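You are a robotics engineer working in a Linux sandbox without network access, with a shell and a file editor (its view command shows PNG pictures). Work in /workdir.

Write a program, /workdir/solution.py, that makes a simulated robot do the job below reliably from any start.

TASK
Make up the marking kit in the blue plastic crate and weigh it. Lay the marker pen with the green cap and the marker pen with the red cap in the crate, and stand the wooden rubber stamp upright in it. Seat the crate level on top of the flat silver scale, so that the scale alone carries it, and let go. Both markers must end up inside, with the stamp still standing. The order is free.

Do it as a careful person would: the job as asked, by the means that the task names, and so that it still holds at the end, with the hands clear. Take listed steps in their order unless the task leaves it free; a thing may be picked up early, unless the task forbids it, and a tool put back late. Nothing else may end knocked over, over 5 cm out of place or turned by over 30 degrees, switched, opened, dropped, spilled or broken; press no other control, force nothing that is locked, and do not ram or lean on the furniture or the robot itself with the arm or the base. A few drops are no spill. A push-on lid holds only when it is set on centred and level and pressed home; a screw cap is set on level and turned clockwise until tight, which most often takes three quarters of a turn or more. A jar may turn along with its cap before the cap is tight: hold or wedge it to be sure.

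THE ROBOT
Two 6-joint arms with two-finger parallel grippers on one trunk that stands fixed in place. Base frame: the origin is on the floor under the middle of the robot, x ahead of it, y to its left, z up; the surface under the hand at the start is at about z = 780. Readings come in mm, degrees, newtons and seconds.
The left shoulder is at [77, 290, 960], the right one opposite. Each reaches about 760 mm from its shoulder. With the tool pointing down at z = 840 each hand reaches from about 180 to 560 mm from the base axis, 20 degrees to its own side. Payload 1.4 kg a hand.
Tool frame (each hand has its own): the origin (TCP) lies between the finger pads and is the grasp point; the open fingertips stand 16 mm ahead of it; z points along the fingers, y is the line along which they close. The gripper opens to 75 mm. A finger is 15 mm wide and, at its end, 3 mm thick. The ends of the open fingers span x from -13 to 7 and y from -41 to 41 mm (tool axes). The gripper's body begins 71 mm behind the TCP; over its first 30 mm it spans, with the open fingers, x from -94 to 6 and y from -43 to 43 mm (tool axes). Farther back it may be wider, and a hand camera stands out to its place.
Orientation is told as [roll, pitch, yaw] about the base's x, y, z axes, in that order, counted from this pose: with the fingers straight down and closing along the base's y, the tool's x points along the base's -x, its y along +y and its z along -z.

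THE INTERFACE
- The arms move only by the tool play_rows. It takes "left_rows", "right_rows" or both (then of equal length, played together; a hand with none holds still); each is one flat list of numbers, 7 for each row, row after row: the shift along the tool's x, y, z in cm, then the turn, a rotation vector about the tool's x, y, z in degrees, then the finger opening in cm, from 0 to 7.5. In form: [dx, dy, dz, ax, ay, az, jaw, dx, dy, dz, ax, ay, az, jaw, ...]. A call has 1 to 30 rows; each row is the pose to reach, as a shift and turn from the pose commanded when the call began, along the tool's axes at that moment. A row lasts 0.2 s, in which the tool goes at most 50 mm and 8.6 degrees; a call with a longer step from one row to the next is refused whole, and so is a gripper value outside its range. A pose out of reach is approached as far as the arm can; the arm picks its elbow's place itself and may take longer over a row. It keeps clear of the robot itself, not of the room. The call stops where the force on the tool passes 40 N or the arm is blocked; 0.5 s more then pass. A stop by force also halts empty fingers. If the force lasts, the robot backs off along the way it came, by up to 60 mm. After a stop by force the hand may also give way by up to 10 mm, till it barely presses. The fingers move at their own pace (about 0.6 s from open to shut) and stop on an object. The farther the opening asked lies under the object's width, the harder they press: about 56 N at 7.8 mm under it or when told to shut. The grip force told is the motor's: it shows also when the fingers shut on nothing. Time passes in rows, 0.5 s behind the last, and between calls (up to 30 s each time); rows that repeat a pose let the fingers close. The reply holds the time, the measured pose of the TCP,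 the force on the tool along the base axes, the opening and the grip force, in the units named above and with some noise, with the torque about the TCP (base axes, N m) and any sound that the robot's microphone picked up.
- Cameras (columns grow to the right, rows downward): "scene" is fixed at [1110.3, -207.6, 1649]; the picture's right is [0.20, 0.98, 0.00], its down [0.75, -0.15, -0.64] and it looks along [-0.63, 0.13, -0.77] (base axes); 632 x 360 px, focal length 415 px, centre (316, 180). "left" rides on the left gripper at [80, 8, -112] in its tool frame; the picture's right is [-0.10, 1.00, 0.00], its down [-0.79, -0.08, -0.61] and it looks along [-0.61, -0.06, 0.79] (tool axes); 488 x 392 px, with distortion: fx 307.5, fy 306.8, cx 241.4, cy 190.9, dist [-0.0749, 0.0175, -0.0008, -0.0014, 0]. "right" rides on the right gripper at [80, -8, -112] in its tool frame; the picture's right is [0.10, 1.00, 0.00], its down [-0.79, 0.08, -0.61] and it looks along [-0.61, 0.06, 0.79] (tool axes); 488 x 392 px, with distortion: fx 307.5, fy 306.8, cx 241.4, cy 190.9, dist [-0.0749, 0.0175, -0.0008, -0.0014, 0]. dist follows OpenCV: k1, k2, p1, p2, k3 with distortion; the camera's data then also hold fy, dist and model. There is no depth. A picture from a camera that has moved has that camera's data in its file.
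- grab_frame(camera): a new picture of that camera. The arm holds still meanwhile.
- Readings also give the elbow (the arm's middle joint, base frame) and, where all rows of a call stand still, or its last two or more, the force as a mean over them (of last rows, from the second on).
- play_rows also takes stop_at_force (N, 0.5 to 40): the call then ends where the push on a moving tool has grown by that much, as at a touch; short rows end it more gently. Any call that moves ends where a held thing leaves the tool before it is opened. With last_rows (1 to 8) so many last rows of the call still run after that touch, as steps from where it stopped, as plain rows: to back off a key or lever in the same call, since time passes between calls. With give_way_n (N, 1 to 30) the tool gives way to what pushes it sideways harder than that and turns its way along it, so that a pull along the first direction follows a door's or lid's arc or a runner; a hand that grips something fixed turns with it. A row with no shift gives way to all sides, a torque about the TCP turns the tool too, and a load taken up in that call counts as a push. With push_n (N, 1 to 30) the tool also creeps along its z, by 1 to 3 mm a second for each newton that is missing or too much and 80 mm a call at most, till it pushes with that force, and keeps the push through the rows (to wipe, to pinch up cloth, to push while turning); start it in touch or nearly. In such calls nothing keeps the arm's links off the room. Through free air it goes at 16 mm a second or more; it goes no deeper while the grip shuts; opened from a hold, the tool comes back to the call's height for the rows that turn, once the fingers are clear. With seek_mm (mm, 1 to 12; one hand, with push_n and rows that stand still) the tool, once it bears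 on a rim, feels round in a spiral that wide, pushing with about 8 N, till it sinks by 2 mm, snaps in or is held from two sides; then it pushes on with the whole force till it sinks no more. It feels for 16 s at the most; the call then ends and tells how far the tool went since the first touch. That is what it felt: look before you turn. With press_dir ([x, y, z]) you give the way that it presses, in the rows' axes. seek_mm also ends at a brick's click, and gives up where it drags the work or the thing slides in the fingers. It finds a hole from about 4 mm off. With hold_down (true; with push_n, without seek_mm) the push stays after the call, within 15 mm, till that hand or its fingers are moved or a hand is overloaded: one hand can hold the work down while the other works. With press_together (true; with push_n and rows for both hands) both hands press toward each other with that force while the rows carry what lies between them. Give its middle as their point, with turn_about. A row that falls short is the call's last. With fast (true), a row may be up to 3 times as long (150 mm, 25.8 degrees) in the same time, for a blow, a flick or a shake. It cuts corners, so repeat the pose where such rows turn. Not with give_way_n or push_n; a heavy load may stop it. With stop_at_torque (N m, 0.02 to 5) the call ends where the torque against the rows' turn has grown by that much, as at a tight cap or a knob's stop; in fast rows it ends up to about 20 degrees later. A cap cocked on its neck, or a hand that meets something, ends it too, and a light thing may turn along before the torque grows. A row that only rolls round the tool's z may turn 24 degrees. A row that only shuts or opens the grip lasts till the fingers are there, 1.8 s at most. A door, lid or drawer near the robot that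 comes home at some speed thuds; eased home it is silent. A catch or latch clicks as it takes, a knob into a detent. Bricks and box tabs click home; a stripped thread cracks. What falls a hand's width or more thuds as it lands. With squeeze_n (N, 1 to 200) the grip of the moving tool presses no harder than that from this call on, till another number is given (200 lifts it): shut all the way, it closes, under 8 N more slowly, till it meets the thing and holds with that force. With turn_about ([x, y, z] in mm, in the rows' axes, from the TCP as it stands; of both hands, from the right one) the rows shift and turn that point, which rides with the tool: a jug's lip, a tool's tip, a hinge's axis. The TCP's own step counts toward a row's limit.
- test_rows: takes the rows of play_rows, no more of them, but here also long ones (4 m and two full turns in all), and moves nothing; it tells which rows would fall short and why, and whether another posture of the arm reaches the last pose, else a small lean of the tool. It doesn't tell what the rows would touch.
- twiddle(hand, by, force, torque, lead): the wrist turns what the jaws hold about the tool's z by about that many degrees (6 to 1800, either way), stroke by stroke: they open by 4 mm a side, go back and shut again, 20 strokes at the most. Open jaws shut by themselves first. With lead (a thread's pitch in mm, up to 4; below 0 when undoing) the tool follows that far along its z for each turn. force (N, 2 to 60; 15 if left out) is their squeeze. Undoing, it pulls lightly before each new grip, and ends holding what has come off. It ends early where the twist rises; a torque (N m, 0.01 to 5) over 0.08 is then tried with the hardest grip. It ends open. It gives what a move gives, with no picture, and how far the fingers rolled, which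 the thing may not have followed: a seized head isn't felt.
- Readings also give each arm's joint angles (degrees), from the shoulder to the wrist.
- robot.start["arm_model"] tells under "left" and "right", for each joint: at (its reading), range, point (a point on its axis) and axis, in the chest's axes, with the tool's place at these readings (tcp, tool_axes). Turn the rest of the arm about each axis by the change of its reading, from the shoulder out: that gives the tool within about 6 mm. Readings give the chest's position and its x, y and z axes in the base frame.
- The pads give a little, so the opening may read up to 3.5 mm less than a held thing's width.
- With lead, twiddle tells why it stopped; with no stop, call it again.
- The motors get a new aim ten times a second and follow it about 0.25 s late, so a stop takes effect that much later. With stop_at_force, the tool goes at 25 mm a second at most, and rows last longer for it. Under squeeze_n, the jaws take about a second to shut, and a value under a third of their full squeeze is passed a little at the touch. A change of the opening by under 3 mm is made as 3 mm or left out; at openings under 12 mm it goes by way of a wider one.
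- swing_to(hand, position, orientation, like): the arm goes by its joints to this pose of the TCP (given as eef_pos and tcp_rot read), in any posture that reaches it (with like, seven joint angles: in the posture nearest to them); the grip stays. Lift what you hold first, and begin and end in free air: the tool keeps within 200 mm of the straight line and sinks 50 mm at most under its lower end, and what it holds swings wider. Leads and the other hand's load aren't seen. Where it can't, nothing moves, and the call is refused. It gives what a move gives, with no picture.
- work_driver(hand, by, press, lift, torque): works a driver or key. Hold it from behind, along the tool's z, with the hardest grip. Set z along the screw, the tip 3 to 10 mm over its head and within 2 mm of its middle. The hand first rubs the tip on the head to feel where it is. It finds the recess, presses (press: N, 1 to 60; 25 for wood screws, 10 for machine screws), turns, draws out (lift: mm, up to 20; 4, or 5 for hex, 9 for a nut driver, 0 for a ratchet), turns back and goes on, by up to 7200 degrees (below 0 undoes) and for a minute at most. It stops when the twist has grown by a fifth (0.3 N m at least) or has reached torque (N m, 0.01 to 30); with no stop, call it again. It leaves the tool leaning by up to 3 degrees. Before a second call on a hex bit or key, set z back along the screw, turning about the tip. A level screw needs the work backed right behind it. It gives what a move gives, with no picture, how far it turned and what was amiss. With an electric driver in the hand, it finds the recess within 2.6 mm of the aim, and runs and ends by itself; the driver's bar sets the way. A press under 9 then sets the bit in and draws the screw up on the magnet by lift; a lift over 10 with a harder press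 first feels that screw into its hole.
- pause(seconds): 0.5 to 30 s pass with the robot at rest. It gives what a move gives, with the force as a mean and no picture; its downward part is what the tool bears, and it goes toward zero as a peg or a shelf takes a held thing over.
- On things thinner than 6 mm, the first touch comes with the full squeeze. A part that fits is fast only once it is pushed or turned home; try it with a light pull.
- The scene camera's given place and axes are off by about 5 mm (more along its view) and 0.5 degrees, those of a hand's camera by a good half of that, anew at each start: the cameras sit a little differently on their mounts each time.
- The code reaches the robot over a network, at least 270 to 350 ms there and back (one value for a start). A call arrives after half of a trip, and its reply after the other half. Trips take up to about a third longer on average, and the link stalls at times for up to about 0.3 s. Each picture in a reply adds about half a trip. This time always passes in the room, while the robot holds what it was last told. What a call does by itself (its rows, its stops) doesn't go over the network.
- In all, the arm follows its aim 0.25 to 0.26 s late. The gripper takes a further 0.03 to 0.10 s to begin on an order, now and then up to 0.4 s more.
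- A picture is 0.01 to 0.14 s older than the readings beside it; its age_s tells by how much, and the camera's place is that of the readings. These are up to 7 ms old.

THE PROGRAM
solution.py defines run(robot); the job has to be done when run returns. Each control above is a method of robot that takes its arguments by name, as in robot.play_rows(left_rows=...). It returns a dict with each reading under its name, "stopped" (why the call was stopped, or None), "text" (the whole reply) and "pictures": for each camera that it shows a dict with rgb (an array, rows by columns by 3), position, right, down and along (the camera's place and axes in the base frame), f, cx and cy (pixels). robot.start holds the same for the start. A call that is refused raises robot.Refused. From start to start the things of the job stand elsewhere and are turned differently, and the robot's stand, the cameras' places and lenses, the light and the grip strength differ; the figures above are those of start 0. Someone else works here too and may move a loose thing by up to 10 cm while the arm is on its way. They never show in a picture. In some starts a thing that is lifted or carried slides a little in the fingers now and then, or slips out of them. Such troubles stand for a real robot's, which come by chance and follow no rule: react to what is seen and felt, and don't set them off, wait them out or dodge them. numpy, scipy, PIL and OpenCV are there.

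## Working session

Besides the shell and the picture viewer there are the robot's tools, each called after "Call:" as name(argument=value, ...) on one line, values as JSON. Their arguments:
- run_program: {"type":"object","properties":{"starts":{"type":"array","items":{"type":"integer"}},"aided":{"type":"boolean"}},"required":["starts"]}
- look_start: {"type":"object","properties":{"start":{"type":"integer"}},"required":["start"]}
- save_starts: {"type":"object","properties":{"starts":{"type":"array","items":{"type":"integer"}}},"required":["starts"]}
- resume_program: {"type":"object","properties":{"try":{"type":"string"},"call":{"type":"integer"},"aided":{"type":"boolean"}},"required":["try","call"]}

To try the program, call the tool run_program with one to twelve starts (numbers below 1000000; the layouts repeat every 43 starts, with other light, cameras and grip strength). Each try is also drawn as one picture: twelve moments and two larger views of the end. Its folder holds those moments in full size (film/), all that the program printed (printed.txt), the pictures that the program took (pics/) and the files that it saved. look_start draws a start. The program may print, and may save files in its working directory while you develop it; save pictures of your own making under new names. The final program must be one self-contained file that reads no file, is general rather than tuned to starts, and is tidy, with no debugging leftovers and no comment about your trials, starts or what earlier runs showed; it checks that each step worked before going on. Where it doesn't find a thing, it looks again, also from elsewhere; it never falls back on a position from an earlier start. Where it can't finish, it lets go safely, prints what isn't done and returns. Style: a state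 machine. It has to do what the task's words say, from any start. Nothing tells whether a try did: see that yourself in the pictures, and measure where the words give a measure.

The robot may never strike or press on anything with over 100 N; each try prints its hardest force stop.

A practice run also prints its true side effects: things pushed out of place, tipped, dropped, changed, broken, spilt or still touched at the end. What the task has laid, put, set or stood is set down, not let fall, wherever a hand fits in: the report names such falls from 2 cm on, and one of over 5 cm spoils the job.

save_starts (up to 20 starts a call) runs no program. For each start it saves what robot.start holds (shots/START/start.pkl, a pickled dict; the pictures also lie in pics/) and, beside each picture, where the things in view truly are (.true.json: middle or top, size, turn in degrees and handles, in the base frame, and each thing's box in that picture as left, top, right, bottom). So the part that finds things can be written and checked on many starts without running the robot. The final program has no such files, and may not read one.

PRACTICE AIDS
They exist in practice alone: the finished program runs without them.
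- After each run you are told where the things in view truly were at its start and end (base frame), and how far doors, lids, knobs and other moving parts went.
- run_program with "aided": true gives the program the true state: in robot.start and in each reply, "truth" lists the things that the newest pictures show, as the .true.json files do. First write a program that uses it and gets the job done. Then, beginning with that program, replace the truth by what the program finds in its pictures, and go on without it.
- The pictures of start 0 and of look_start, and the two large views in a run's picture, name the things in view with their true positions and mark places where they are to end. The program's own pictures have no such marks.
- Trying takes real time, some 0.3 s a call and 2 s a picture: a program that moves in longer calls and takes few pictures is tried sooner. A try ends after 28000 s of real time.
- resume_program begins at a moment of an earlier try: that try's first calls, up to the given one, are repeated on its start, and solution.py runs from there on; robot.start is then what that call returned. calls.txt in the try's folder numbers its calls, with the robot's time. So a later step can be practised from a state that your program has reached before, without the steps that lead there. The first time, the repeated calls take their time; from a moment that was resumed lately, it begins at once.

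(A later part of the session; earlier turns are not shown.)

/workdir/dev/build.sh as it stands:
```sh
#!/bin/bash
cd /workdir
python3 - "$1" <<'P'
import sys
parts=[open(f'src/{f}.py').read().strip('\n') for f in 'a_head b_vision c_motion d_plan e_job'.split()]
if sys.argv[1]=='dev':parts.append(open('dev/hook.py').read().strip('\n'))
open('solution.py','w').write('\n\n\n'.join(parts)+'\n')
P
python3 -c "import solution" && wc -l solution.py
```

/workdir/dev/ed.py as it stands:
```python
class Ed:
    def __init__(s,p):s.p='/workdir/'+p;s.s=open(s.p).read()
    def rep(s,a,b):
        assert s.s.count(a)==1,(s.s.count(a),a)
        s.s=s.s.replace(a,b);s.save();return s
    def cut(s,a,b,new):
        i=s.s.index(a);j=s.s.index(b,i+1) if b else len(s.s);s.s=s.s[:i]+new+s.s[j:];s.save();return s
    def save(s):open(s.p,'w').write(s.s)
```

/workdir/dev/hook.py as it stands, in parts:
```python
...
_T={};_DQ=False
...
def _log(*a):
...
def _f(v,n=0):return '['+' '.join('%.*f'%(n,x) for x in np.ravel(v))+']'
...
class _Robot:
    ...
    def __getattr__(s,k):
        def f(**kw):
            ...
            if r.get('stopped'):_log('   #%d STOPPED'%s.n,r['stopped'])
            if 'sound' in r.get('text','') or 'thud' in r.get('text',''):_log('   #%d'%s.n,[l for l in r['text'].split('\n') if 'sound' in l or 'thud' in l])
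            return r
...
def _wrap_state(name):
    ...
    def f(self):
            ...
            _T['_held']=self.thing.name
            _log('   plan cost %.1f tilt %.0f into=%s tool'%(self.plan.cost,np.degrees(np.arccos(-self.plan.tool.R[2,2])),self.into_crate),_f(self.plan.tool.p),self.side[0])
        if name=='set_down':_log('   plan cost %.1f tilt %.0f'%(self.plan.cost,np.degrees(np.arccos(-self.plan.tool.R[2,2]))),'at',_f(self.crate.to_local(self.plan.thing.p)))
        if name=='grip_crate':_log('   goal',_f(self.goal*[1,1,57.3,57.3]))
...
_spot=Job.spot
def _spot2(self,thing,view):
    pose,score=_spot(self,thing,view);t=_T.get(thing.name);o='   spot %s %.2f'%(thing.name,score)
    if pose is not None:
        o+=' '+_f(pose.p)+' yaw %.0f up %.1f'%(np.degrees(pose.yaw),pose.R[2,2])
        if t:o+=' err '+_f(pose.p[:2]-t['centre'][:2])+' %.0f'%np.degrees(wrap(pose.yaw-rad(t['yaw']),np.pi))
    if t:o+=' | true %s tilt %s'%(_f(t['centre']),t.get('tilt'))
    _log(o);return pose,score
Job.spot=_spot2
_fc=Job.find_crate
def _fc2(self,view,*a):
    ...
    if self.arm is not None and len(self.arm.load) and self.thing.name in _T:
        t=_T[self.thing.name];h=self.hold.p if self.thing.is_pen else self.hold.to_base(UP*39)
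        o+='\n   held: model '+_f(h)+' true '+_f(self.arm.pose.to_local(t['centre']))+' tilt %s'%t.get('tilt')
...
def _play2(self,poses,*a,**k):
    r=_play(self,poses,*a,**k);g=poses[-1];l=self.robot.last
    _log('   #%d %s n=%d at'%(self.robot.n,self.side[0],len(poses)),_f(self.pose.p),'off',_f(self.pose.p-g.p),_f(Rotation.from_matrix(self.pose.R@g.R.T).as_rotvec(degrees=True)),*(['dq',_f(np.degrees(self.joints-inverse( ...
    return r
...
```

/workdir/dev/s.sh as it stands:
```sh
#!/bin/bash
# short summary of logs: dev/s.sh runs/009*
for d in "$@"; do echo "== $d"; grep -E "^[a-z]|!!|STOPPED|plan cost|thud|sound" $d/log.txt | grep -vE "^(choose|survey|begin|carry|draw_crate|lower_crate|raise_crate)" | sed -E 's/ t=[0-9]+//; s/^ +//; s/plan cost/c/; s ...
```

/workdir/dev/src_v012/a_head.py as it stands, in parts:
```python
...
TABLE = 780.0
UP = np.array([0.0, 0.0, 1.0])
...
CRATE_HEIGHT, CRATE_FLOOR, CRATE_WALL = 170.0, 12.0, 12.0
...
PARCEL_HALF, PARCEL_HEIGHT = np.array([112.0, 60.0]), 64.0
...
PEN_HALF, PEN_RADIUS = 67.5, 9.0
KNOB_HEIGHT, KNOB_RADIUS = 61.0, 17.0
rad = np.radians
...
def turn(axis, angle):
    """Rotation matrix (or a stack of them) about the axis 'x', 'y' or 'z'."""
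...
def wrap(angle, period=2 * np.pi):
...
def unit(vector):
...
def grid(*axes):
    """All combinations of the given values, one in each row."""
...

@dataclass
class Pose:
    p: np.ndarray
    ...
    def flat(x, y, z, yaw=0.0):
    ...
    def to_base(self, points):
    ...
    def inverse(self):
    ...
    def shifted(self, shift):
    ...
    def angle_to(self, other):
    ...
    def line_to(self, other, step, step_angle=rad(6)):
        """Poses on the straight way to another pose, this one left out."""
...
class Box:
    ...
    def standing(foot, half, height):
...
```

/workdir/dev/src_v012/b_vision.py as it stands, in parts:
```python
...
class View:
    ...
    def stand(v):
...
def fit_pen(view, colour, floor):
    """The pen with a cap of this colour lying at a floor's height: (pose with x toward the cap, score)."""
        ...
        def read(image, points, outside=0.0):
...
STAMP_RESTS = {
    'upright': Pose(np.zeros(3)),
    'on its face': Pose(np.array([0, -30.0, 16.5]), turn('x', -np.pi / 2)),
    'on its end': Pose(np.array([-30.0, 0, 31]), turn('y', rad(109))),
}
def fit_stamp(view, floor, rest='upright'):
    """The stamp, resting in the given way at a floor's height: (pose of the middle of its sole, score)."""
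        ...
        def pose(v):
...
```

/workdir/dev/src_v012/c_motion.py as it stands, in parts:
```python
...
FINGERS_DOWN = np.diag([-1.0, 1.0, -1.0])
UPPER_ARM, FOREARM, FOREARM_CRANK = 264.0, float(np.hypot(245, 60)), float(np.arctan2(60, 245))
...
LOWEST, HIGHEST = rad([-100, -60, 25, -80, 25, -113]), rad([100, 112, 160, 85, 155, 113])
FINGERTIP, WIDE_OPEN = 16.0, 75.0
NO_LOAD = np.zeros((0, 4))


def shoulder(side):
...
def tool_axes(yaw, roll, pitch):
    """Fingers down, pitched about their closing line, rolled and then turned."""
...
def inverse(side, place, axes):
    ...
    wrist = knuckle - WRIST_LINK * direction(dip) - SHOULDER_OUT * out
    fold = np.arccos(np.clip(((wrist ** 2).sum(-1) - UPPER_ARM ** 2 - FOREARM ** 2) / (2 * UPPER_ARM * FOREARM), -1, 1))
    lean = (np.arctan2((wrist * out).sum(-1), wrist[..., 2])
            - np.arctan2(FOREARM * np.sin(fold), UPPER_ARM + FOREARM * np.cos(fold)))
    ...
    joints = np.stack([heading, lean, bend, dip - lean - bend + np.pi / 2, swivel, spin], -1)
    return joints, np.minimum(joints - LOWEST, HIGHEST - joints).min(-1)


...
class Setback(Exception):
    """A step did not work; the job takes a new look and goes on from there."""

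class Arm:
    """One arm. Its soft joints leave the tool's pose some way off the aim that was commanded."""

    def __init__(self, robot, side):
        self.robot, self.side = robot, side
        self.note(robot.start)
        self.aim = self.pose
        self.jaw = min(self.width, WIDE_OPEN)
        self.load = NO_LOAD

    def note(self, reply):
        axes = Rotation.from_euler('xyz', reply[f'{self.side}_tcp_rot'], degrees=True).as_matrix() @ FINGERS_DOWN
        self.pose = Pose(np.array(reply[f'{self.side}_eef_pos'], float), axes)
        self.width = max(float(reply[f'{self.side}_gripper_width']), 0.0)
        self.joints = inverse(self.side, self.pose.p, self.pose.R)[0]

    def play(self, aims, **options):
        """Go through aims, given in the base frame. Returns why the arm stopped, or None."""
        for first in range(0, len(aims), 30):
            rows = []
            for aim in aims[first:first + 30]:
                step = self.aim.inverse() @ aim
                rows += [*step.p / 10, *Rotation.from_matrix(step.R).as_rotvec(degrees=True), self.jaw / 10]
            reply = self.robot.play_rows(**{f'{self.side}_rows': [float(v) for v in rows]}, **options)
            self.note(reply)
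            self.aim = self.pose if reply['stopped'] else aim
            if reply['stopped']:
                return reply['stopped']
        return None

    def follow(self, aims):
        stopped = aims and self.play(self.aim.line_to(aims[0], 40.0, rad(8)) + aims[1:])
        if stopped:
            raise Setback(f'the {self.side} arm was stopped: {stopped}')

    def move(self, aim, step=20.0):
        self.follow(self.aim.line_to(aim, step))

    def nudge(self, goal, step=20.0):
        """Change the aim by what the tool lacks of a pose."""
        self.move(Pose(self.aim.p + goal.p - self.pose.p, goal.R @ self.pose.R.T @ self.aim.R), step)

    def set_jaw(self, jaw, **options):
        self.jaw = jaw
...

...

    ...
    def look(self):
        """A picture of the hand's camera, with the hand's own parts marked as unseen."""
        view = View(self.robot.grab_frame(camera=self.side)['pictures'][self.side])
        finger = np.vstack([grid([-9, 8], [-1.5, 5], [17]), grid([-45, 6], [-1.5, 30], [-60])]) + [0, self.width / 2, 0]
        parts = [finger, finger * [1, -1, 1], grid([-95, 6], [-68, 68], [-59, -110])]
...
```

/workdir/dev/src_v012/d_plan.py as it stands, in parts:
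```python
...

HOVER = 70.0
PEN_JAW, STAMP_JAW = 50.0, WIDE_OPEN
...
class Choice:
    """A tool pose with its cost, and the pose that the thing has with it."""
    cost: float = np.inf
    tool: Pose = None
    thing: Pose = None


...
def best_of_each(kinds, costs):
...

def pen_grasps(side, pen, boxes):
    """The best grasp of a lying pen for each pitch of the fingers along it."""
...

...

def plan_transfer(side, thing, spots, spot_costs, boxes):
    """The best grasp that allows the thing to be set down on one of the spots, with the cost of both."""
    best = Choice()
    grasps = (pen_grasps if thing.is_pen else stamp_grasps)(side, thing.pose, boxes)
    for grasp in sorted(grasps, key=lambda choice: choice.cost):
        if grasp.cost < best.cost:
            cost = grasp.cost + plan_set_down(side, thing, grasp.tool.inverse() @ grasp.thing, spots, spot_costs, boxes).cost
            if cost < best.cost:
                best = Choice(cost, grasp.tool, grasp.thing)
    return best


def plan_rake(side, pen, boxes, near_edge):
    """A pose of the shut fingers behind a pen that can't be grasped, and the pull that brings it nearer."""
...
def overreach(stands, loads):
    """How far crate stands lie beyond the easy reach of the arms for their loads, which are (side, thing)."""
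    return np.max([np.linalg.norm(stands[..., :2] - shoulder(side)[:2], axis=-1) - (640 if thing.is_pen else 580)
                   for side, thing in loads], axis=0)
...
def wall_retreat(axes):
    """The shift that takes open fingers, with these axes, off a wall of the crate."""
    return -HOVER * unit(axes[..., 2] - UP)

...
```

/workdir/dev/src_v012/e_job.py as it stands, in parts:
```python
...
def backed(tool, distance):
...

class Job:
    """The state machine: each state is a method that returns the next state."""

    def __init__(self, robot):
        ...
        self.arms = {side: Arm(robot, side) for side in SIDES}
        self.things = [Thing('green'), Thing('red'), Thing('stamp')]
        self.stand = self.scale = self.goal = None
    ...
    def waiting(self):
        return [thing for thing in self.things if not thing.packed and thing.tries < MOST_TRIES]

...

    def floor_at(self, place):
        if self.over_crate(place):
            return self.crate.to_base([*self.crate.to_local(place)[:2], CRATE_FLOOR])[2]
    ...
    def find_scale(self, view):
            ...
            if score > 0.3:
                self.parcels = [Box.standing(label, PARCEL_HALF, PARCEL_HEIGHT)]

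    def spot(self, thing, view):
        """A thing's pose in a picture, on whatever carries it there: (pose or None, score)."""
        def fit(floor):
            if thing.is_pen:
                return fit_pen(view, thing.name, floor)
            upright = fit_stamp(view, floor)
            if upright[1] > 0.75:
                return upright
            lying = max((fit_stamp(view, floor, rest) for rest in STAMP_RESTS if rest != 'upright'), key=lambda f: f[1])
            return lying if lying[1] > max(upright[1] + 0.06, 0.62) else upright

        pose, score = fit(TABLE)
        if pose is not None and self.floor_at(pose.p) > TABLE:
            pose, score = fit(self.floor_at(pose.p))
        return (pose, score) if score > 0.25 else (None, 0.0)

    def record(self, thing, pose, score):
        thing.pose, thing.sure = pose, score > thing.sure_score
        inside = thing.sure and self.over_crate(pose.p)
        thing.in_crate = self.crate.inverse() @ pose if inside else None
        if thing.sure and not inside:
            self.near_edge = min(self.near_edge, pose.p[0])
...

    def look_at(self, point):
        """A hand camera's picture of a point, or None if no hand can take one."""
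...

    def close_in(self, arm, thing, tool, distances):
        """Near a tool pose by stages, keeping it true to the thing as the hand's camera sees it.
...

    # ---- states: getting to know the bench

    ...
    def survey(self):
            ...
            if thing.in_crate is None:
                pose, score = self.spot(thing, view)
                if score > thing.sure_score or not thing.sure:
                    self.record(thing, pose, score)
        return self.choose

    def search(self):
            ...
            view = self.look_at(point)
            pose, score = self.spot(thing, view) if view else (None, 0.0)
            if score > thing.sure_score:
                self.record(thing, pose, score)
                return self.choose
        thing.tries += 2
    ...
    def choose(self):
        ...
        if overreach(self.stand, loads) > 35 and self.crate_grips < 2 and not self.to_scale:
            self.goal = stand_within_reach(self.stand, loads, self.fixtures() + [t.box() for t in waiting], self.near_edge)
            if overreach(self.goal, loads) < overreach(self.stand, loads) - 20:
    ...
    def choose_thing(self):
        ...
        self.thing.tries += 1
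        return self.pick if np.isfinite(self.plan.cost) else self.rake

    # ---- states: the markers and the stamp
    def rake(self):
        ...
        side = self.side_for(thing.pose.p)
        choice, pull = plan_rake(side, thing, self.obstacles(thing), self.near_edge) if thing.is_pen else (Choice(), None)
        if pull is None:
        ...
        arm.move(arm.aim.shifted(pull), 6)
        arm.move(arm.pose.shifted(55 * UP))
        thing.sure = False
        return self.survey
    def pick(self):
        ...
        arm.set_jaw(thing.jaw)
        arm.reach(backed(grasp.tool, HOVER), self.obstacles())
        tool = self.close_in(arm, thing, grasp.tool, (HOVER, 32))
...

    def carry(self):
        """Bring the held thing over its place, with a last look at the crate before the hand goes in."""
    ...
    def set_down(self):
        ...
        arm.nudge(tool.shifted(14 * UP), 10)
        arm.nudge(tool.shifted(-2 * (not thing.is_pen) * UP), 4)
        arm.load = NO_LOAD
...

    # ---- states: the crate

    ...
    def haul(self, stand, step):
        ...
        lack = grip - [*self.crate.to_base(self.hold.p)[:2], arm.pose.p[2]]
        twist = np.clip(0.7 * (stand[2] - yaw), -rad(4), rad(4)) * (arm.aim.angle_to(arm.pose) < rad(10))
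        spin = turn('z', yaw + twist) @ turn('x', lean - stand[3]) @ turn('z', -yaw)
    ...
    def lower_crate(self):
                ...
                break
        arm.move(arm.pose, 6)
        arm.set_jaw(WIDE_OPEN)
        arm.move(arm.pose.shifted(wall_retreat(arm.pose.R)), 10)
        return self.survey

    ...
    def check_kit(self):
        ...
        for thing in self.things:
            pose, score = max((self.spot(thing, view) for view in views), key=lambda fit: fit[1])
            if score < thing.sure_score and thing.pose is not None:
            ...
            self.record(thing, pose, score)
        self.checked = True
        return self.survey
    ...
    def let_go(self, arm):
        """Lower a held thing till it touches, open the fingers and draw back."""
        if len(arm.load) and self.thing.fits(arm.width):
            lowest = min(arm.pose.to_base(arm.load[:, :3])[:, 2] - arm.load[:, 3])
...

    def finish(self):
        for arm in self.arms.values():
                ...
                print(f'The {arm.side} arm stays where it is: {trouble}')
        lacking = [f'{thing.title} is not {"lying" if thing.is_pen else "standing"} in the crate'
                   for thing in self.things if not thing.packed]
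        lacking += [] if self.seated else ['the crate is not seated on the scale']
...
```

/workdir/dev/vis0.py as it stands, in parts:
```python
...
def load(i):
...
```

```bash
cd /workdir; python3 - <<'E'
import sys;sys.path.insert(0,'dev')
from ed import Ed
m=Ed('src/c_motion.py')
m.rep("FINGERTIP, WIDE_OPEN = 16.0, 75.0\n","FINGERTIP, WIDE_OPEN = 16.0, 75.0\nWRIST_SAG = rad(3.5)\nOUT_OF_REACH = 'out of reach'\n")
m.rep("""    fold = np.arccos(np.clip(((wrist ** 2).sum(-1) - UPPER_ARM ** 2 - FOREARM ** 2) / (2 * UPPER_ARM * FOREARM), -1, 1))
""","""    span = np.linalg.norm(wrist, axis=-1)
    fold = np.arccos(np.clip((span ** 2 - UPPER_ARM ** 2 - FOREARM ** 2) / (2 * UPPER_ARM * FOREARM), -1, 1))
""")
m.rep("""    return joints, np.minimum(joints - LOWEST, HIGHEST - joints).min(-1)
""","""    stretch = rad(0.6) * (UPPER_ARM + FOREARM - 8 - span)
    return joints, np.minimum(np.minimum(joints - LOWEST, HIGHEST - joints).min(-1), stretch)
""")
m.cut('class Arm:','    def set_jaw','''class Arm:
    """One arm. Its soft joints leave the pose that is read off the commanded aim, and the true pose sags below that."""

    def __init__(self, robot, side):
        self.robot, self.side = robot, side
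        self.note(robot.start)
        self.aim = self.read
        self.jaw = min(self.width, WIDE_OPEN)
        self.load = NO_LOAD

    def note(self, reply):
        axes = Rotation.from_euler('xyz', reply[f'{self.side}_tcp_rot'], degrees=True).as_matrix() @ FINGERS_DOWN
        self.read = Pose(np.array(reply[f'{self.side}_eef_pos'], float), axes)
        sag = Rotation.from_rotvec(WRIST_SAG * np.cross(UP, axes[:, 2])).as_matrix()
        wrist = self.read.to_base(-200 * UP)
        self.pose = Pose(wrist + sag @ (self.read.p - wrist), sag @ axes)
        self.width = max(float(reply[f'{self.side}_gripper_width']), 0.0)
        self.joints = inverse(self.side, self.read.p, self.read.R)[0]

    def play(self, aims, **options):
        """Go through aims, given in the base frame. Returns why the arm stopped, or None."""
        for first in range(0, len(aims), 30):
            rows = []
            for aim in aims[first:first + 30]:
                step = self.aim.inverse() @ aim
                rows += [*step.p / 10, *Rotation.from_matrix(step.R).as_rotvec(degrees=True), self.jaw / 10]
            reply = self.robot.play_rows(**{f'{self.side}_rows': [float(v) for v in rows]}, **options)
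            self.note(reply)
            short = OUT_OF_REACH in reply['text'] or np.linalg.norm(self.read.p - aim.p) > 70
            if reply['stopped'] or short:
                self.aim = self.read
                return reply['stopped'] or OUT_OF_REACH
            self.aim = aim
        return None

    def follow(self, aims):
        stopped = aims and self.play(self.aim.line_to(aims[0], 40.0, rad(8)) + aims[1:])
        if stopped and (stopped != OUT_OF_REACH or np.linalg.norm(self.read.p - aims[-1].p) > 25):
            raise Setback(f'the {self.side} arm was stopped: {stopped}')

    def move(self, aim, step=20.0):
        self.follow(self.aim.line_to(aim, step))

    def shift(self, by, step=10.0):
        """Move from where the tool is, whatever it was pressing on."""
        self.move(self.read.shifted(by), step)

    def nudge(self, goal, step=20.0):
        """Change the aim by what the tool lacks of a pose."""
        self.move(Pose(self.aim.p + goal.p - self.pose.p, goal.R @ self.pose.R.T @ self.aim.R), step)

''')
m.rep("""        finger = np.vstack([grid([-9, 8]""","""        view.pose = self.pose @ self.read.inverse() @ view.pose
        finger = np.vstack([grid([-9, 8]""")

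p=Ed('src/d_plan.py')
p.cut('HOVER = 70.0','@dataclass\nclass Choice','''PAD, KNOB_PAD = np.array([-2.0, 0.0, 7.0]), np.array([-3.0, 0.0, -3.0])
DRAW_LEAN, SEAT_LEAN = rad(11), rad(8)


class Thing:
    """A part of the kit: where it is or seems to be, and its pose in the crate once it is there."""

    def __init__(self, name):
        self.name = name
        self.pose = self.in_crate = None
        self.sure = self.fell = False
        self.tries = 0

    @property
    def upright(self):
        return self.pose.R[2, 2] > 0.9

    @property
    def packed(self):
        return self.in_crate is not None and self.upright

    def fits(self, width):
        return self.widths[0] < width < self.widths[1]

    def balls(self, pose):
        return np.column_stack([pose.to_base(self.shape[:, :3]), self.shape[:, 3]])


class Pen(Thing):
    """A marker, named by its cap's colour. Its pose is that of its middle."""
    shape = grid(np.linspace(-59, 59, 8), [0], [0], [PEN_RADIUS])
    widths, jaw, hover, reach, sure_score = (12, 25), 50.0, 70.0, 640.0, 0.42
    rise, grip, grip_span, most_roll = PEN_RADIUS, np.zeros(3), 40.0, rad(28)
    landings = [(Pose(np.zeros(3), turn('x', rad(roll))), (roll / 25) ** 2) for roll in range(-27, 28, 9)]

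    @property
    def title(self):
        return f'the {self.name} marker'

    def box(self):
        return Box(self.pose, np.array([PEN_HALF, PEN_RADIUS, PEN_RADIUS]))

    def retreat(self, axes):
        """The shift that frees open fingers, with these axes, from the thing."""
        return 45 * UP

    def fit(self, view, floor):
        return fit_pen(view, self.name, floor)

    def grasps(self, side, boxes):
        return flank_grasps(side, self, boxes)

    def levelled(self, hold):
        """A pose in the tool frame that the thing has as good as the given one, and that suits a set-down."""
        return hold @ Pose(np.zeros(3), turn('x', np.arctan2(hold.R[2, 1], -hold.R[2, 2])))


class Stamp(Thing):
    """The rubber stamp. Its pose is that of the middle of its sole."""
    title = 'the stamp'
    shape = np.array([[0, 0, KNOB_HEIGHT, KNOB_RADIUS], [-16, 0, 15, 19], [16, 0, 15, 19], [0, 0, 36, 9]])
    widths, jaw, hover, reach, sure_score = (25, 39), WIDE_OPEN, 105.0, 580.0, 0.55
    rise, grip, grip_span, most_roll = 0.0, 13 * UP, 8.0, rad(20)
    landings = [(Pose(UP * half * abs(np.sin(rad(lean))), turn(axis, rad(lean))), (lean / easy) ** 2)
                for axis, half, easy, leans in (('y', 31, 9, (-24, -12, 0, 12, 24)), ('x', 16, 5, (-10, 10))) for lean in leans]

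    def box(self):
        return Box.standing(self.pose, [31, KNOB_RADIUS], KNOB_HEIGHT + KNOB_RADIUS)

    def retreat(self, axes):
        return -self.hover * axes[..., 2]

    def fit(self, view, floor):
        upright = fit_stamp(view, floor)
        if upright[1] > 0.75:
            return upright
        lying = max((fit_stamp(view, floor, rest) for rest in STAMP_RESTS if rest != 'upright'), key=lambda fit: fit[1])
        return lying if lying[1] > max(upright[1] + 0.06, 0.62) else upright

    def grasps(self, side, boxes):
        return (flank_grasps(side, self, boxes) if self.upright else []) + knob_grasps(side, self, boxes)

    def levelled(self, hold):
        return hold


''')
p.rep('''    """A tool pose with its cost, and the pose that the thing has with it."""
    cost: float = np.inf
    tool: Pose = None
    thing: Pose = None
''','''    """A tool pose with its cost, the pose that the thing has with it, and the grip's force."""
    cost: float = np.inf
    tool: Pose = None
    thing: Pose = None
    squeeze: float = 40.0
''')
p.cut('def pen_grasps','def plan_transfer','''def flank_grasps(side, thing, boxes):
    """The best grasp across a marker, or across the stamp's block, for each pitch of the fingers along it."""
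    along, flip, skew, roll, pitch = grid(
        thing.grip_span * np.linspace(-1, 1, 5), [0, np.pi], rad([-24, -12, 0, 12, 24]),
        thing.most_roll * np.linspace(-1, 1, 9), rad(np.arange(-45, 31, 7.5))).T
    yaw = thing.pose.yaw + flip + skew
    axes = tool_axes(yaw, roll, pitch)
    grips = thing.grip + np.outer(along, [1, 0, 0])
    places = thing.pose.to_base(grips) - axes @ PAD
    costs = (1.6 * (along / thing.grip_span) ** 2 + (skew / rad(14)) ** 2 * (1 + (pitch / rad(25)) ** 2)
             + 2.4 * (roll / thing.most_roll) ** 2 + (pitch / rad(35)) ** 2
             + rate(side, places, axes, -thing.hover * axes[..., 2], boxes, thing.pose.p[2] - thing.rise, thing.jaw))
    grasps = []
    for i in best_of_each(pitch, costs):
        tool = Pose(places[i], axes[i])
        held = turn('z', yaw[i]) @ turn('x', roll[i]) @ turn('z', flip[i])
        grasps.append(Choice(costs[i], tool, Pose(tool.to_base(PAD) - held @ grips[i], held)))
    return grasps


def knob_grasps(side, stamp, boxes):
    """The best grasp of the stamp's knob, which is the less firm hold, for each slant of the fingers to its handle."""
    yaw, roll, pitch = grid(rad(np.arange(0, 360, 10)), rad(np.arange(-24, 25, 8)), rad(np.arange(-50, 51, 10))).T
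    axes = tool_axes(yaw, roll, pitch)
    knob = stamp.pose.to_base(UP * KNOB_HEIGHT)
    handle = stamp.pose.R[:, 2] @ axes
    aside, slant = np.arcsin(handle[:, 1]), np.arctan2(handle[:, 0], -handle[:, 2])
    places = knob - axes @ KNOB_PAD
    ground = min(stamp.pose.p[2], knob[2] - KNOB_RADIUS)
    costs = (6 + (aside / rad(18)) ** 2 + (roll / rad(40)) ** 2 + (pitch / rad(35)) ** 2
             + rate(side, places, axes, -stamp.hover * axes[..., 2], boxes, ground, stamp.jaw))
    costs[(np.abs(aside) > rad(25)) | (np.abs(slant) > rad(75))] = np.inf
    kinds = 100 * np.round(aside / rad(16)) + np.round(slant / rad(10))
    return [Choice(costs[i], Pose(places[i], axes[i]), stamp.pose, 20.0) for i in best_of_each(kinds, costs)]


def plan_set_down(side, thing, hold, spots, spot_costs, boxes, most=np.inf):
    """The best way, below a cost, to set down a thing, held at a pose in the tool frame, on one of the spots."""
    best = Choice()
    index, yaw = grid(np.arange(len(spots)), rad(np.arange(0, 360, 15))).T
    middles, spins = spots[index.astype(int)] + UP * thing.rise, turn('z', yaw)
    for landing, extra in sorted(thing.landings, key=lambda option: option[1]):
        if extra < min(best.cost, most):
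            tool = landing @ thing.levelled(hold).inverse()
            places, axes = middles + spins @ tool.p, spins @ tool.R
            costs = (extra + spot_costs[index.astype(int)] + 0.5 * np.cos(yaw) ** 2
                     + rate(side, places, axes, thing.retreat(axes), boxes, spots[0, 2], thing.jaw - 8, thing.balls(hold), 45, 14))
            i = costs.argmin()
            if costs[i] < best.cost:
                best = Choice(costs[i], Pose(places[i], axes[i]), Pose(middles[i], spins[i]))
    return best


''')
p.cut('def plan_transfer','def plan_rake','''def plan_transfer(side, thing, spots, spot_costs, boxes):
    """The best grasp that allows the thing to be set down on one of the spots, with the cost of both."""
    best = Choice()
    for grasp in sorted(thing.grasps(side, boxes), key=lambda choice: choice.cost):
        if grasp.cost < best.cost:
            hold = grasp.tool.inverse() @ grasp.thing
            grasp.cost += plan_set_down(side, thing, hold, spots, spot_costs, boxes, best.cost - grasp.cost).cost
            best = min(best, grasp, key=lambda choice: choice.cost)
    return best


''')
p.rep("- (640 if thing.is_pen else 580)","- thing.reach")
p.rep("return -HOVER * unit(axes[..., 2] - UP)","return -70 * unit(axes[..., 2] - UP)")
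E
python3 - <<'E'
exec(open('/workdir/src/a_head.py').read())
# check levelled against the former formula
rng=np.random.default_rng(0)
for k in range(3):
    hold=Pose(rng.normal(size=3),Rotation.random(random_state=k).as_matrix())
    up=-hold.R[2];old=Pose(np.zeros(3),turn('x',np.arctan2(up[1],up[2])))@hold.inverse()
    new=(hold@Pose(np.zeros(3),turn('x',np.arctan2(hold.R[2,1],-hold.R[2,2])))).inverse()
    print(np.abs(old.R-new.R).max(),np.abs(old.p-new.p).max())
z=np.array([.5,0,-.866]);print(Rotation.from_rotvec(.1*np.cross(UP,z)).apply(z))
E
```

```text
0.0 0.0
0.0 1.1102230246251565e-16
0.0 5.551115123125783e-17
[ 0.45609317  0.         -0.88990731]
```

```bash
cd /workdir; python3 - <<'E'
import sys;sys.path.insert(0,'dev')
from ed import Ed
j=Ed('src/e_job.py')
j.rep("class Job:\n",'''@dataclass
class Sighting:
    pose: Pose = None
    score: float = 0.0
    inside: bool = False


class Job:
''')
j.rep("[Thing('green'), Thing('red'), Thing('stamp')]","[Pen('green'), Pen('red'), Stamp('stamp')]")
j.rep("if not thing.packed and thing.tries < MOST_TRIES]","if (thing.fell or not thing.packed) and thing.tries < MOST_TRIES]")
j.rep('''    def floor_at(self, place):
        if self.over_crate(place):''','''    def floor_at(self, place, inside):
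        if inside:''')
j.cut("    def spot(self","    def look_at",'''    def spot(self, thing, view):
        """A thing as a picture shows it, on whatever carries it there."""
        pose, score = thing.fit(view, TABLE)
        if pose is None:
            return Sighting()
        eye, rim = view.pose.p, self.crate.p[2] + CRATE_HEIGHT
        entry = eye + np.clip((eye[2] - rim) / (eye[2] - pose.p[2]), 0, 1) * (pose.p - eye)
        inside = self.over_crate(pose.p) or self.over_crate(entry)
        if (floor := self.floor_at(pose.p, inside)) > TABLE:
            pose, score = thing.fit(view, floor)
        return Sighting(pose, score, inside) if score > 0.25 else Sighting()

    def record(self, thing, seen):
        thing.pose, thing.sure = seen.pose or thing.pose, seen.score > thing.sure_score
        thing.in_crate = self.crate.inverse() @ seen.pose if thing.sure and seen.inside else None
        if thing.sure and not seen.inside and not thing.fell:
            self.near_edge = min(self.near_edge, seen.pose.p[0])
            if seen.pose.p[0] > 470:
                self.left_edge = max(self.left_edge, (thing.balls(seen.pose)[:, 1] + 9).max())

''')
j.rep("""            self.parcels = [Box.standing(label, PARCEL_HALF, PARCEL_HEIGHT)]
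""","""            self.parcels = [Box.standing(label, PARCEL_HALF, PARCEL_HEIGHT)]
            elif not self.parcels:
                self.parcels = [Box.standing(Pose.flat(*scale.p[:2] + [100, -210], TABLE), PARCEL_HALF, PARCEL_HEIGHT)]
""")
j.cut("    def close_in","    # ---- states: getting",'''    def close_in(self, arm, thing, tool):
        """Near a tool pose by stages, keeping it true to the thing as the hand's camera sees it.

        Returns the corrected pose, or None if the thing is not where it was planned for.
        """
        planned = thing.pose
        for distance in (thing.hover - 38, 17):
            seen = self.spot(thing, arm.look())
            if seen.pose is None:
                thing.sure = False
                return None
            change = seen.pose @ planned.inverse()
            now = Pose(seen.pose.p, turn('z', wrap(change.yaw, np.pi if thing.upright else 2 * np.pi)) @ planned.R)
            tool, planned = now @ planned.inverse() @ tool, now
            if (change.R[2, 2] < 0.95 or np.linalg.norm(now.p - thing.pose.p) > 45 or now.angle_to(thing.pose) > rad(20)
                    or inverse(arm.side, tool.p, tool.R)[1] < 0):
                self.record(thing, seen)
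                return None
            arm.nudge(backed(tool, distance), 12)
        thing.pose = planned
        return tool

''')
j.rep("""                pose, score = self.spot(thing, view)
                if score > thing.sure_score or not thing.sure:
                    self.record(thing, pose, score)
""","""                seen = self.spot(thing, view)
                if seen.score > thing.sure_score or not thing.sure:
                    self.record(thing, seen)
""")
j.rep("""            pose, score = self.spot(thing, view) if view else (None, 0.0)
            if score > thing.sure_score:
                self.record(thing, pose, score)
""","""            seen = self.spot(thing, view) if view else Sighting()
            if seen.score > thing.sure_score:
                self.record(thing, seen)
""")
j.rep("""        return self.pick if np.isfinite(self.plan.cost) else self.rake
""","""        if np.isfinite(self.plan.cost):
            return self.pick
        if isinstance(self.thing, Pen) and not self.thing.packed:
            return self.rake
        self.thing.tries += 2
        raise Setback(f'no grasp reaches {self.thing.title}')
""")
j.rep("self.near_edge) if thing.is_pen else (Choice(), None)","self.near_edge)")
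j.rep("        arm.move(arm.pose.shifted(55 * UP))\n","        arm.shift(55 * UP, 20)\n")
j.cut("        arm.reach(backed(grasp.tool, HOVER)","    def carry",'''        arm.reach(backed(grasp.tool, thing.hover), self.obstacles())
        tool = self.close_in(arm, thing, grasp.tool)
        if tool is None:
            return self.choose
        arm.nudge(tool.shifted(-6 * UP), 6)
        arm.set_jaw(0.0, squeeze_n=grasp.squeeze)
        if not thing.fits(arm.width):
            raise Setback(f'the fingers did not get {thing.title} ({arm.width:.0f} mm)')
        self.hold = arm.pose.inverse() @ (arm.pose @ grasp.tool.inverse() @ grasp.thing).shifted((tool.p - arm.pose.p) * UP)
        arm.load = thing.balls(self.hold)
        thing.pose = thing.in_crate = None
        thing.sure = False
        arm.shift(10 * UP - 45 * arm.pose.R[:, 2])
        return self.carry

''')
j.cut("        arm.nudge(tool.shifted(-2 * (not","    # ---- states: the crate",'''        arm.nudge(tool.shifted(-2 * UP), 4)
        arm.load, thing.pose, thing.fell = NO_LOAD, self.plan.thing, False
        arm.set_jaw(thing.jaw - 8)
        arm.shift(thing.retreat(tool.R))
        self.record(thing, self.spot(thing, arm.look()))
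        return self.survey

''')
j.rep("(arm.aim.angle_to(arm.pose) < rad(10))","(arm.aim.angle_to(arm.read) < rad(10))")
j.rep("""        arm.move(arm.pose, 6)
        arm.set_jaw(WIDE_OPEN)
        arm.move(arm.pose.shifted(wall_retreat(arm.pose.R)), 10)
""","""        arm.move(arm.read, 6)
        arm.set_jaw(WIDE_OPEN)
        arm.shift(wall_retreat(arm.pose.R))
""")
j.cut("            pose, score = max((self.spot","        self.checked = True",'''            seen = max((self.spot(thing, view) for view in views), key=lambda sighting: sighting.score)
            if seen.score < thing.sure_score and thing.pose is not None:
                views += filter(None, [self.look_at(thing.pose.p)])
                seen = self.spot(thing, views[-1])
            self.record(thing, seen)
''')
j.cut("        if len(arm.load) and self.thing.fits","    def finish",'''        if len(arm.load):
            thing, floor = self.thing, self.floor_at(arm.pose.p, self.over_crate(arm.pose.p))
            thing.pose, thing.fell = Pose.flat(*arm.pose.p[:2], floor), True
            if thing.fits(arm.width):
                lowest = min(arm.pose.to_base(arm.load[:, :3])[:, 2] - arm.load[:, 3])
                arm.play(arm.aim.line_to(arm.read.shifted((floor - lowest) * UP), 5), stop_at_force=20)
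        arm.load = NO_LOAD
        arm.set_jaw(max(arm.jaw, 60.0))
        if arm.pose.p[2] < TABLE + CRATE_HEIGHT + 25:
            arm.play(arm.aim.line_to(arm.read.shifted(wall_retreat(arm.pose.R)), 10))

''')
j.rep('''f'{thing.title} is not {"lying" if thing.is_pen else "standing"} in the crate'
                   for thing''','''f'{thing.title} is not in the crate as it should be' for thing''')

h=Ed('dev/hook.py')
h.cut("def _spot2","Job.spot=_spot2",'''def _spot2(self,thing,view):
    s=_spot(self,thing,view);pose,score=s.pose,s.score;t=_T.get(thing.name);o='   spot %s %.2f'%(thing.name,score)
    if pose is not None:
        c=pose.to_base(UP*39*(thing.name=='stamp'))
        o+=' '+_f(pose.p)+' yaw %.0f up %.1f%s'%(np.degrees(pose.yaw),pose.R[2,2],' IN'*s.inside)
        if t:o+=' err '+_f(c[:2]-t['centre'][:2])+' %.0f'%np.degrees(wrap(pose.yaw-rad(t['yaw']),np.pi))
    if t:o+=' | true %s tilt %s'%(_f(t['centre']),t.get('tilt'))
    _log(o);return s
''')
h.rep("self.hold.p if self.thing.is_pen else","self.hold.p if self.thing.name!='stamp' else")
h.rep("            if 'sound' in r","            for x in r:\n                if ' hand' in x:_log('   #%d SHORT'%s.n,x,r[x])\n            if 'sound' in r")
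h.rep("_f(self.pose.p),'off',_f(self.pose.p-g.p),_f(Rotation.from_matrix(self.pose.R@g.R.T)","_f(self.pose.p),'off',_f(self.read.p-g.p),_f(Rotation.from_matrix(self.read.R@g.R.T)")
h.rep("_f(self.plan.tool.p),self.side[0])","_f(self.plan.tool.p),self.side[0]+' sq%d'%self.plan.squeeze)")
h.rep("np.degrees(np.arccos(-self.plan.tool.R[2,2]))),'at'","np.degrees(np.arccos(min(1,-self.plan.tool.R[2,2])))),'at'")
E
sed -i 's/STOPPED|plan cost/STOPPED|SHORT|plan cost/' dev/s.sh; grep -n "is_pen\|HOVER\|PEN_JAW\|STAMP_JAW" src/*.py; dev/build.sh
cat > dev/tp.py <<'E'
import time,sys
exec(open('dev/vis0.py').read())
for f in 'a_head b_vision c_motion d_plan e_job'.split():exec(open(f'src/{f}.py').read())
def tl(c):
    if not np.isfinite(c.cost):return '  --   '
    return '%4.1f/%2.0f'%(c.cost,np.degrees(np.arccos(min(1,-c.tool.R[2,2]))))
def job_for(i):
    s,th=load(i)
    P=lambda k,z,o=0:Pose.flat(*th[k]['centre'][:2],z,rad(th[k]['yaw']+o))
    class R:start=s
    J=Job(R);J.stand=np.array([*th['crate']['centre'][:2],wrap(rad(th['crate']['yaw']),np.pi),0]);J.scale=P('scale',780,90)
    J.near_edge,J.left_edge=J.stand[0]-170,J.stand[1]+230
    for t,z in zip(J.things,(789,789,780)):J.record(t,Sighting(P(t.name,z),1,False))
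    return J
if __name__=='__main__':
  for i in eval(sys.argv[1]):
    J=job_for(i);t0=time.time();out=''
    for n in range(12):
        st=J.choose()
        if st==J.grip_crate:
            if J.to_scale:break
            out+='pull%.0f ' %(J.stand[0]-J.goal[0]);J.stand=J.goal.copy();J.crate_grips+=1;continue
        try:st=J.choose_thing()
        except Setback as e:out+='[%s] '%e;J.thing.tries=99;continue
        t=J.thing
        if st==J.rake:
            c,pull=plan_rake('left',t,J.obstacles(t),J.near_edge);out+='RAKE'+tl(c)+' '
            if pull is None:t.tries=99
            else:t.pose=t.pose.shifted(pull*.6)
            continue
        g=J.plan;t.pose=None
        d=plan_set_down(J.side,t,g.tool.inverse()@g.thing,*J.spots_for(J.side,t,J.into_crate),J.obstacles())
        out+='%s%s %s>%s%s  '%(t.name[0],'K'*(g.squeeze<30),tl(g),tl(d),'' if J.into_crate else 'RELAY')
        J.record(t,Sighting(d.thing,1,J.into_crate))
    print('%2d'%i,out,'%.0fs'%(time.time()-t0),flush=True)
E
(python3 dev/tp.py "range(0,15)" > /tmp/a.txt 2>&1 & python3 dev/tp.py "range(15,30)" > /tmp/b.txt 2>&1; wait); cat /tmp/a.txt /tmp/b.txt
```

```text
1412 solution.py
 0 pull130 g  0.5/ 8> 0.5/ 8  r  1.7/ 7> 1.3/ 0  s  4.9/25> 3.3/23   15s
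 1 g  3.1/16> 1.5/19  r  5.9/26> 2.0/24  s  8.7/31> 6.9/42   26s
 2 pull90 g  2.4/17> 1.9/23  r  5.9/23> 3.1/24  sK 12.7/30> 3.0/30   27s
 3 g  1.3/ 8> 1.2/19  s  5.1/23> 4.7/23  RAKE11.5/60 r  7.9/29> 0.0/ 7RELAY  r  7.5/38> 5.0/38   29s
 4 pull60 g  1.2/23> 0.8/24  r  2.7/24> 1.7/24  sK  9.7/34> 0.6/34   29s
 5 pull140 g  2.5/10> 0.4/12  sK  9.0/30> 1.9/30  r  5.2/38> 2.7/38   17s
 6 g  3.0/ 8> 2.9/28  r  2.8/24> 1.0/23  s  4.7/ 9> 4.3/19   15s
 7 pull120 g  0.7/15> 0.5/15  s  5.2/39> 3.1/38  RAKE11.8/59 r  8.1/31> 1.2/17   18s
 8 g  2.0/31> 0.9/31  s  2.4/ 8> 2.3/ 8  r 11.7/26> 2.9/15   48s
 9 g  2.6/15> 2.4/23  s  3.8/ 9> 3.1/ 8  r  2.1/24> 1.4/24   25s
10 pull140 g  2.0/10> 1.8/19  r  8.3/33> 2.5/31  s  9.5/39> 4.5/38   25s
11 g  2.2/16> 0.3/ 8  r  3.4/24> 0.7/23  s  3.5/25> 2.4/23   12s
12 pull130 g  2.1/ 0> 2.1/18  r  6.1/38> 2.1/38  sK  7.7/30> 1.0/30   29s
13 s  3.8/25> 1.0/23  r  6.5/21> 1.8/ 9  g 11.5/22> 4.7/ 8   30s
14 pull110 g  0.5/ 0> 0.5/ 0  s  2.5/30> 1.7/30  r  6.8/16> 2.1/ 8   16s
15 g  0.6/ 0> 0.6/ 0  s  2.3/30> 1.4/30  r  8.8/38> 3.6/38   27s
16 pull80 g  0.6/ 0> 0.6/ 0  s  4.0/30> 1.8/30  r  8.6/45> 4.8/46   18s
17 g  0.7/ 0> 0.7/ 0  r  2.4/ 0> 1.7/ 0  s  7.1/25> 5.1/11   25s
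18 g  0.5/ 0> 0.5/ 0  r  2.7/24> 1.0/24  s  2.5/16> 1.6/15   13s
19 g  3.4/10> 3.0/28  s  5.8/18> 3.9/15  r 10.6/26> 0.1/23RELAY  r  5.2/31> 4.3/30   61s
20 r  3.6/24> 0.7/24  s  2.9/30> 1.9/30  g 14.2/47> 5.0/45   33s
21 g  2.6/ 8> 2.6/28  s  3.1/30> 1.6/30  r  6.4/30> 1.0/23   40s
22 g  0.6/ 0> 0.6/ 0  r  4.8/ 8> 2.6/12  s 10.1/36> 3.5/30   41s
23 g  1.8/ 7> 1.7/18  r  7.3/26> 1.3/22  sK  9.8/30> 2.5/30   18s
24 g  0.6/ 8> 0.5/ 8  r  3.8/17> 2.2/17  s  1.1/ 8> 1.0/ 8   28s
25 g  3.3/14> 0.4/ 0  s  2.2/30> 1.4/30  r  4.9/24> 1.3/24   26s
26 g  1.9/38> 0.8/38  s  5.1/25> 3.5/23  r  6.3/20> 2.1/15   27s
27 pull90 g  0.6/15> 0.4/15  s  4.8/16> 1.9/15  r  4.9/30> 0.6/23   9s
28 g  3.6/ 0> 3.6/27  s  5.8/38> 4.6/38  r  9.5/40> 3.2/31   12s
29 pull200 pull200 g  2.4/24> 0.3/23  s  6.5/25> 1.5/15  RAKE  --     5s
```

```bash
cd /workdir; python3 dev/mont.py 2 1 shots/29/pics/000_scene.png shots/72/pics/000_scene.png; python3 - <<'E'
import json
for i in (29,72):
  for t in json.load(open(f'/workdir/shots/{i}/pics/000_scene.true.json'))['things']:print(i,{k:v for k,v in t.items() if k not in('box',)})
E
```

```text
29 {'name': 'marker pen', 'centre': [333.0, -212.0, 789.0], 'size': [135.0, 20.0, 18.0], 'yaw': 102.0, 'tilt': 0, 'foot_top_z': [780.0, 798.0]}
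29 {'name': 'route crate', 'top': [951.0, 298.0, 793.0], 'size': [362.0, 262.0], 'yaw': 132.0}
29 {'name': 'marker pen', 'centre': [550.0, 375.0, 789.0], 'size': [135.0, 20.0, 18.0], 'yaw': 0.0, 'tilt': 0, 'foot_top_z': [780.0, 798.0]}
29 {'name': 'rubber stamp', 'centre': [401.0, 460.0, 819.0], 'size': [62.0, 32.0, 78.0], 'yaw': 12.0, 'tilt': 0, 'foot_top_z': [780.0, 858.0], 'handles': [[401.0, 460.0, 841.0]]}
29 {'name': 'plastic crate', 'centre': [952.0, 298.0, 866.0], 'size': [400.0, 300.0, 170.0], 'yaw': 132.0, 'tilt': 0, 'foot_top_z': [780.0, 953.0], 'handles': [[1083.0, 153.0, 935.0], [821.0, 442.0, 938.0]]}
29 {'name': 'kitchen scale', 'centre': [510.0, -125.0, 789.0], 'size': [210.0, 240.0, 18.0], 'yaw': 90.0, 'tilt': 0, 'foot_top_z': [780.0, 798.0]}
29 {'name': 'kitchen scale tare button', 'centre': [600.0, -57.0, 799.0], 'handles': [[600.0, -57.0, 801.0]], 'moves': 'slides', 'axis': [0.0, 0.0, -1.0], 'now': -0.0, 'shut_open': [0.0, 2.0]}
72 {'name': 'marker pen', 'centre': [333.0, -212.0, 789.0], 'size': [135.0, 20.0, 18.0], 'yaw': 102.0, 'tilt': 0, 'foot_top_z': [780.0, 798.0]}
72 {'name': 'route crate', 'top': [951.0, 298.0, 793.0], 'size': [362.0, 262.0], 'yaw': 132.0}
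72 {'name': 'marker pen', 'centre': [550.0, 375.0, 789.0], 'size': [135.0, 20.0, 18.0], 'yaw': 0.0, 'tilt': 0, 'foot_top_z': [780.0, 798.0]}
72 {'name': 'rubber stamp', 'centre': [401.0, 460.0, 819.0], 'size': [62.0, 32.0, 78.0], 'yaw': 12.0, 'tilt': 0, 'foot_top_z': [780.0, 858.0], 'handles': [[401.0, 460.0, 841.0]]}
72 {'name': 'plastic crate', 'centre': [952.0, 298.0, 866.0], 'size': [400.0, 300.0, 170.0], 'yaw': 132.0, 'tilt': 0, 'foot_top_z': [780.0, 953.0], 'handles': [[1083.0, 153.0, 935.0], [821.0, 442.0, 938.0]]}
72 {'name': 'kitchen scale', 'centre': [510.0, -125.0, 789.0], 'size': [210.0, 240.0, 18.0], 'yaw': 90.0, 'tilt': 0, 'foot_top_z': [780.0, 798.0]}
72 {'name': 'kitchen scale tare button', 'centre': [600.0, -57.0, 799.0], 'handles': [[600.0, -57.0, 801.0]], 'moves': 'slides', 'axis': [0.0, 0.0, -1.0], 'now': -0.0, 'shut_open': [0.0, 2.0]}
```

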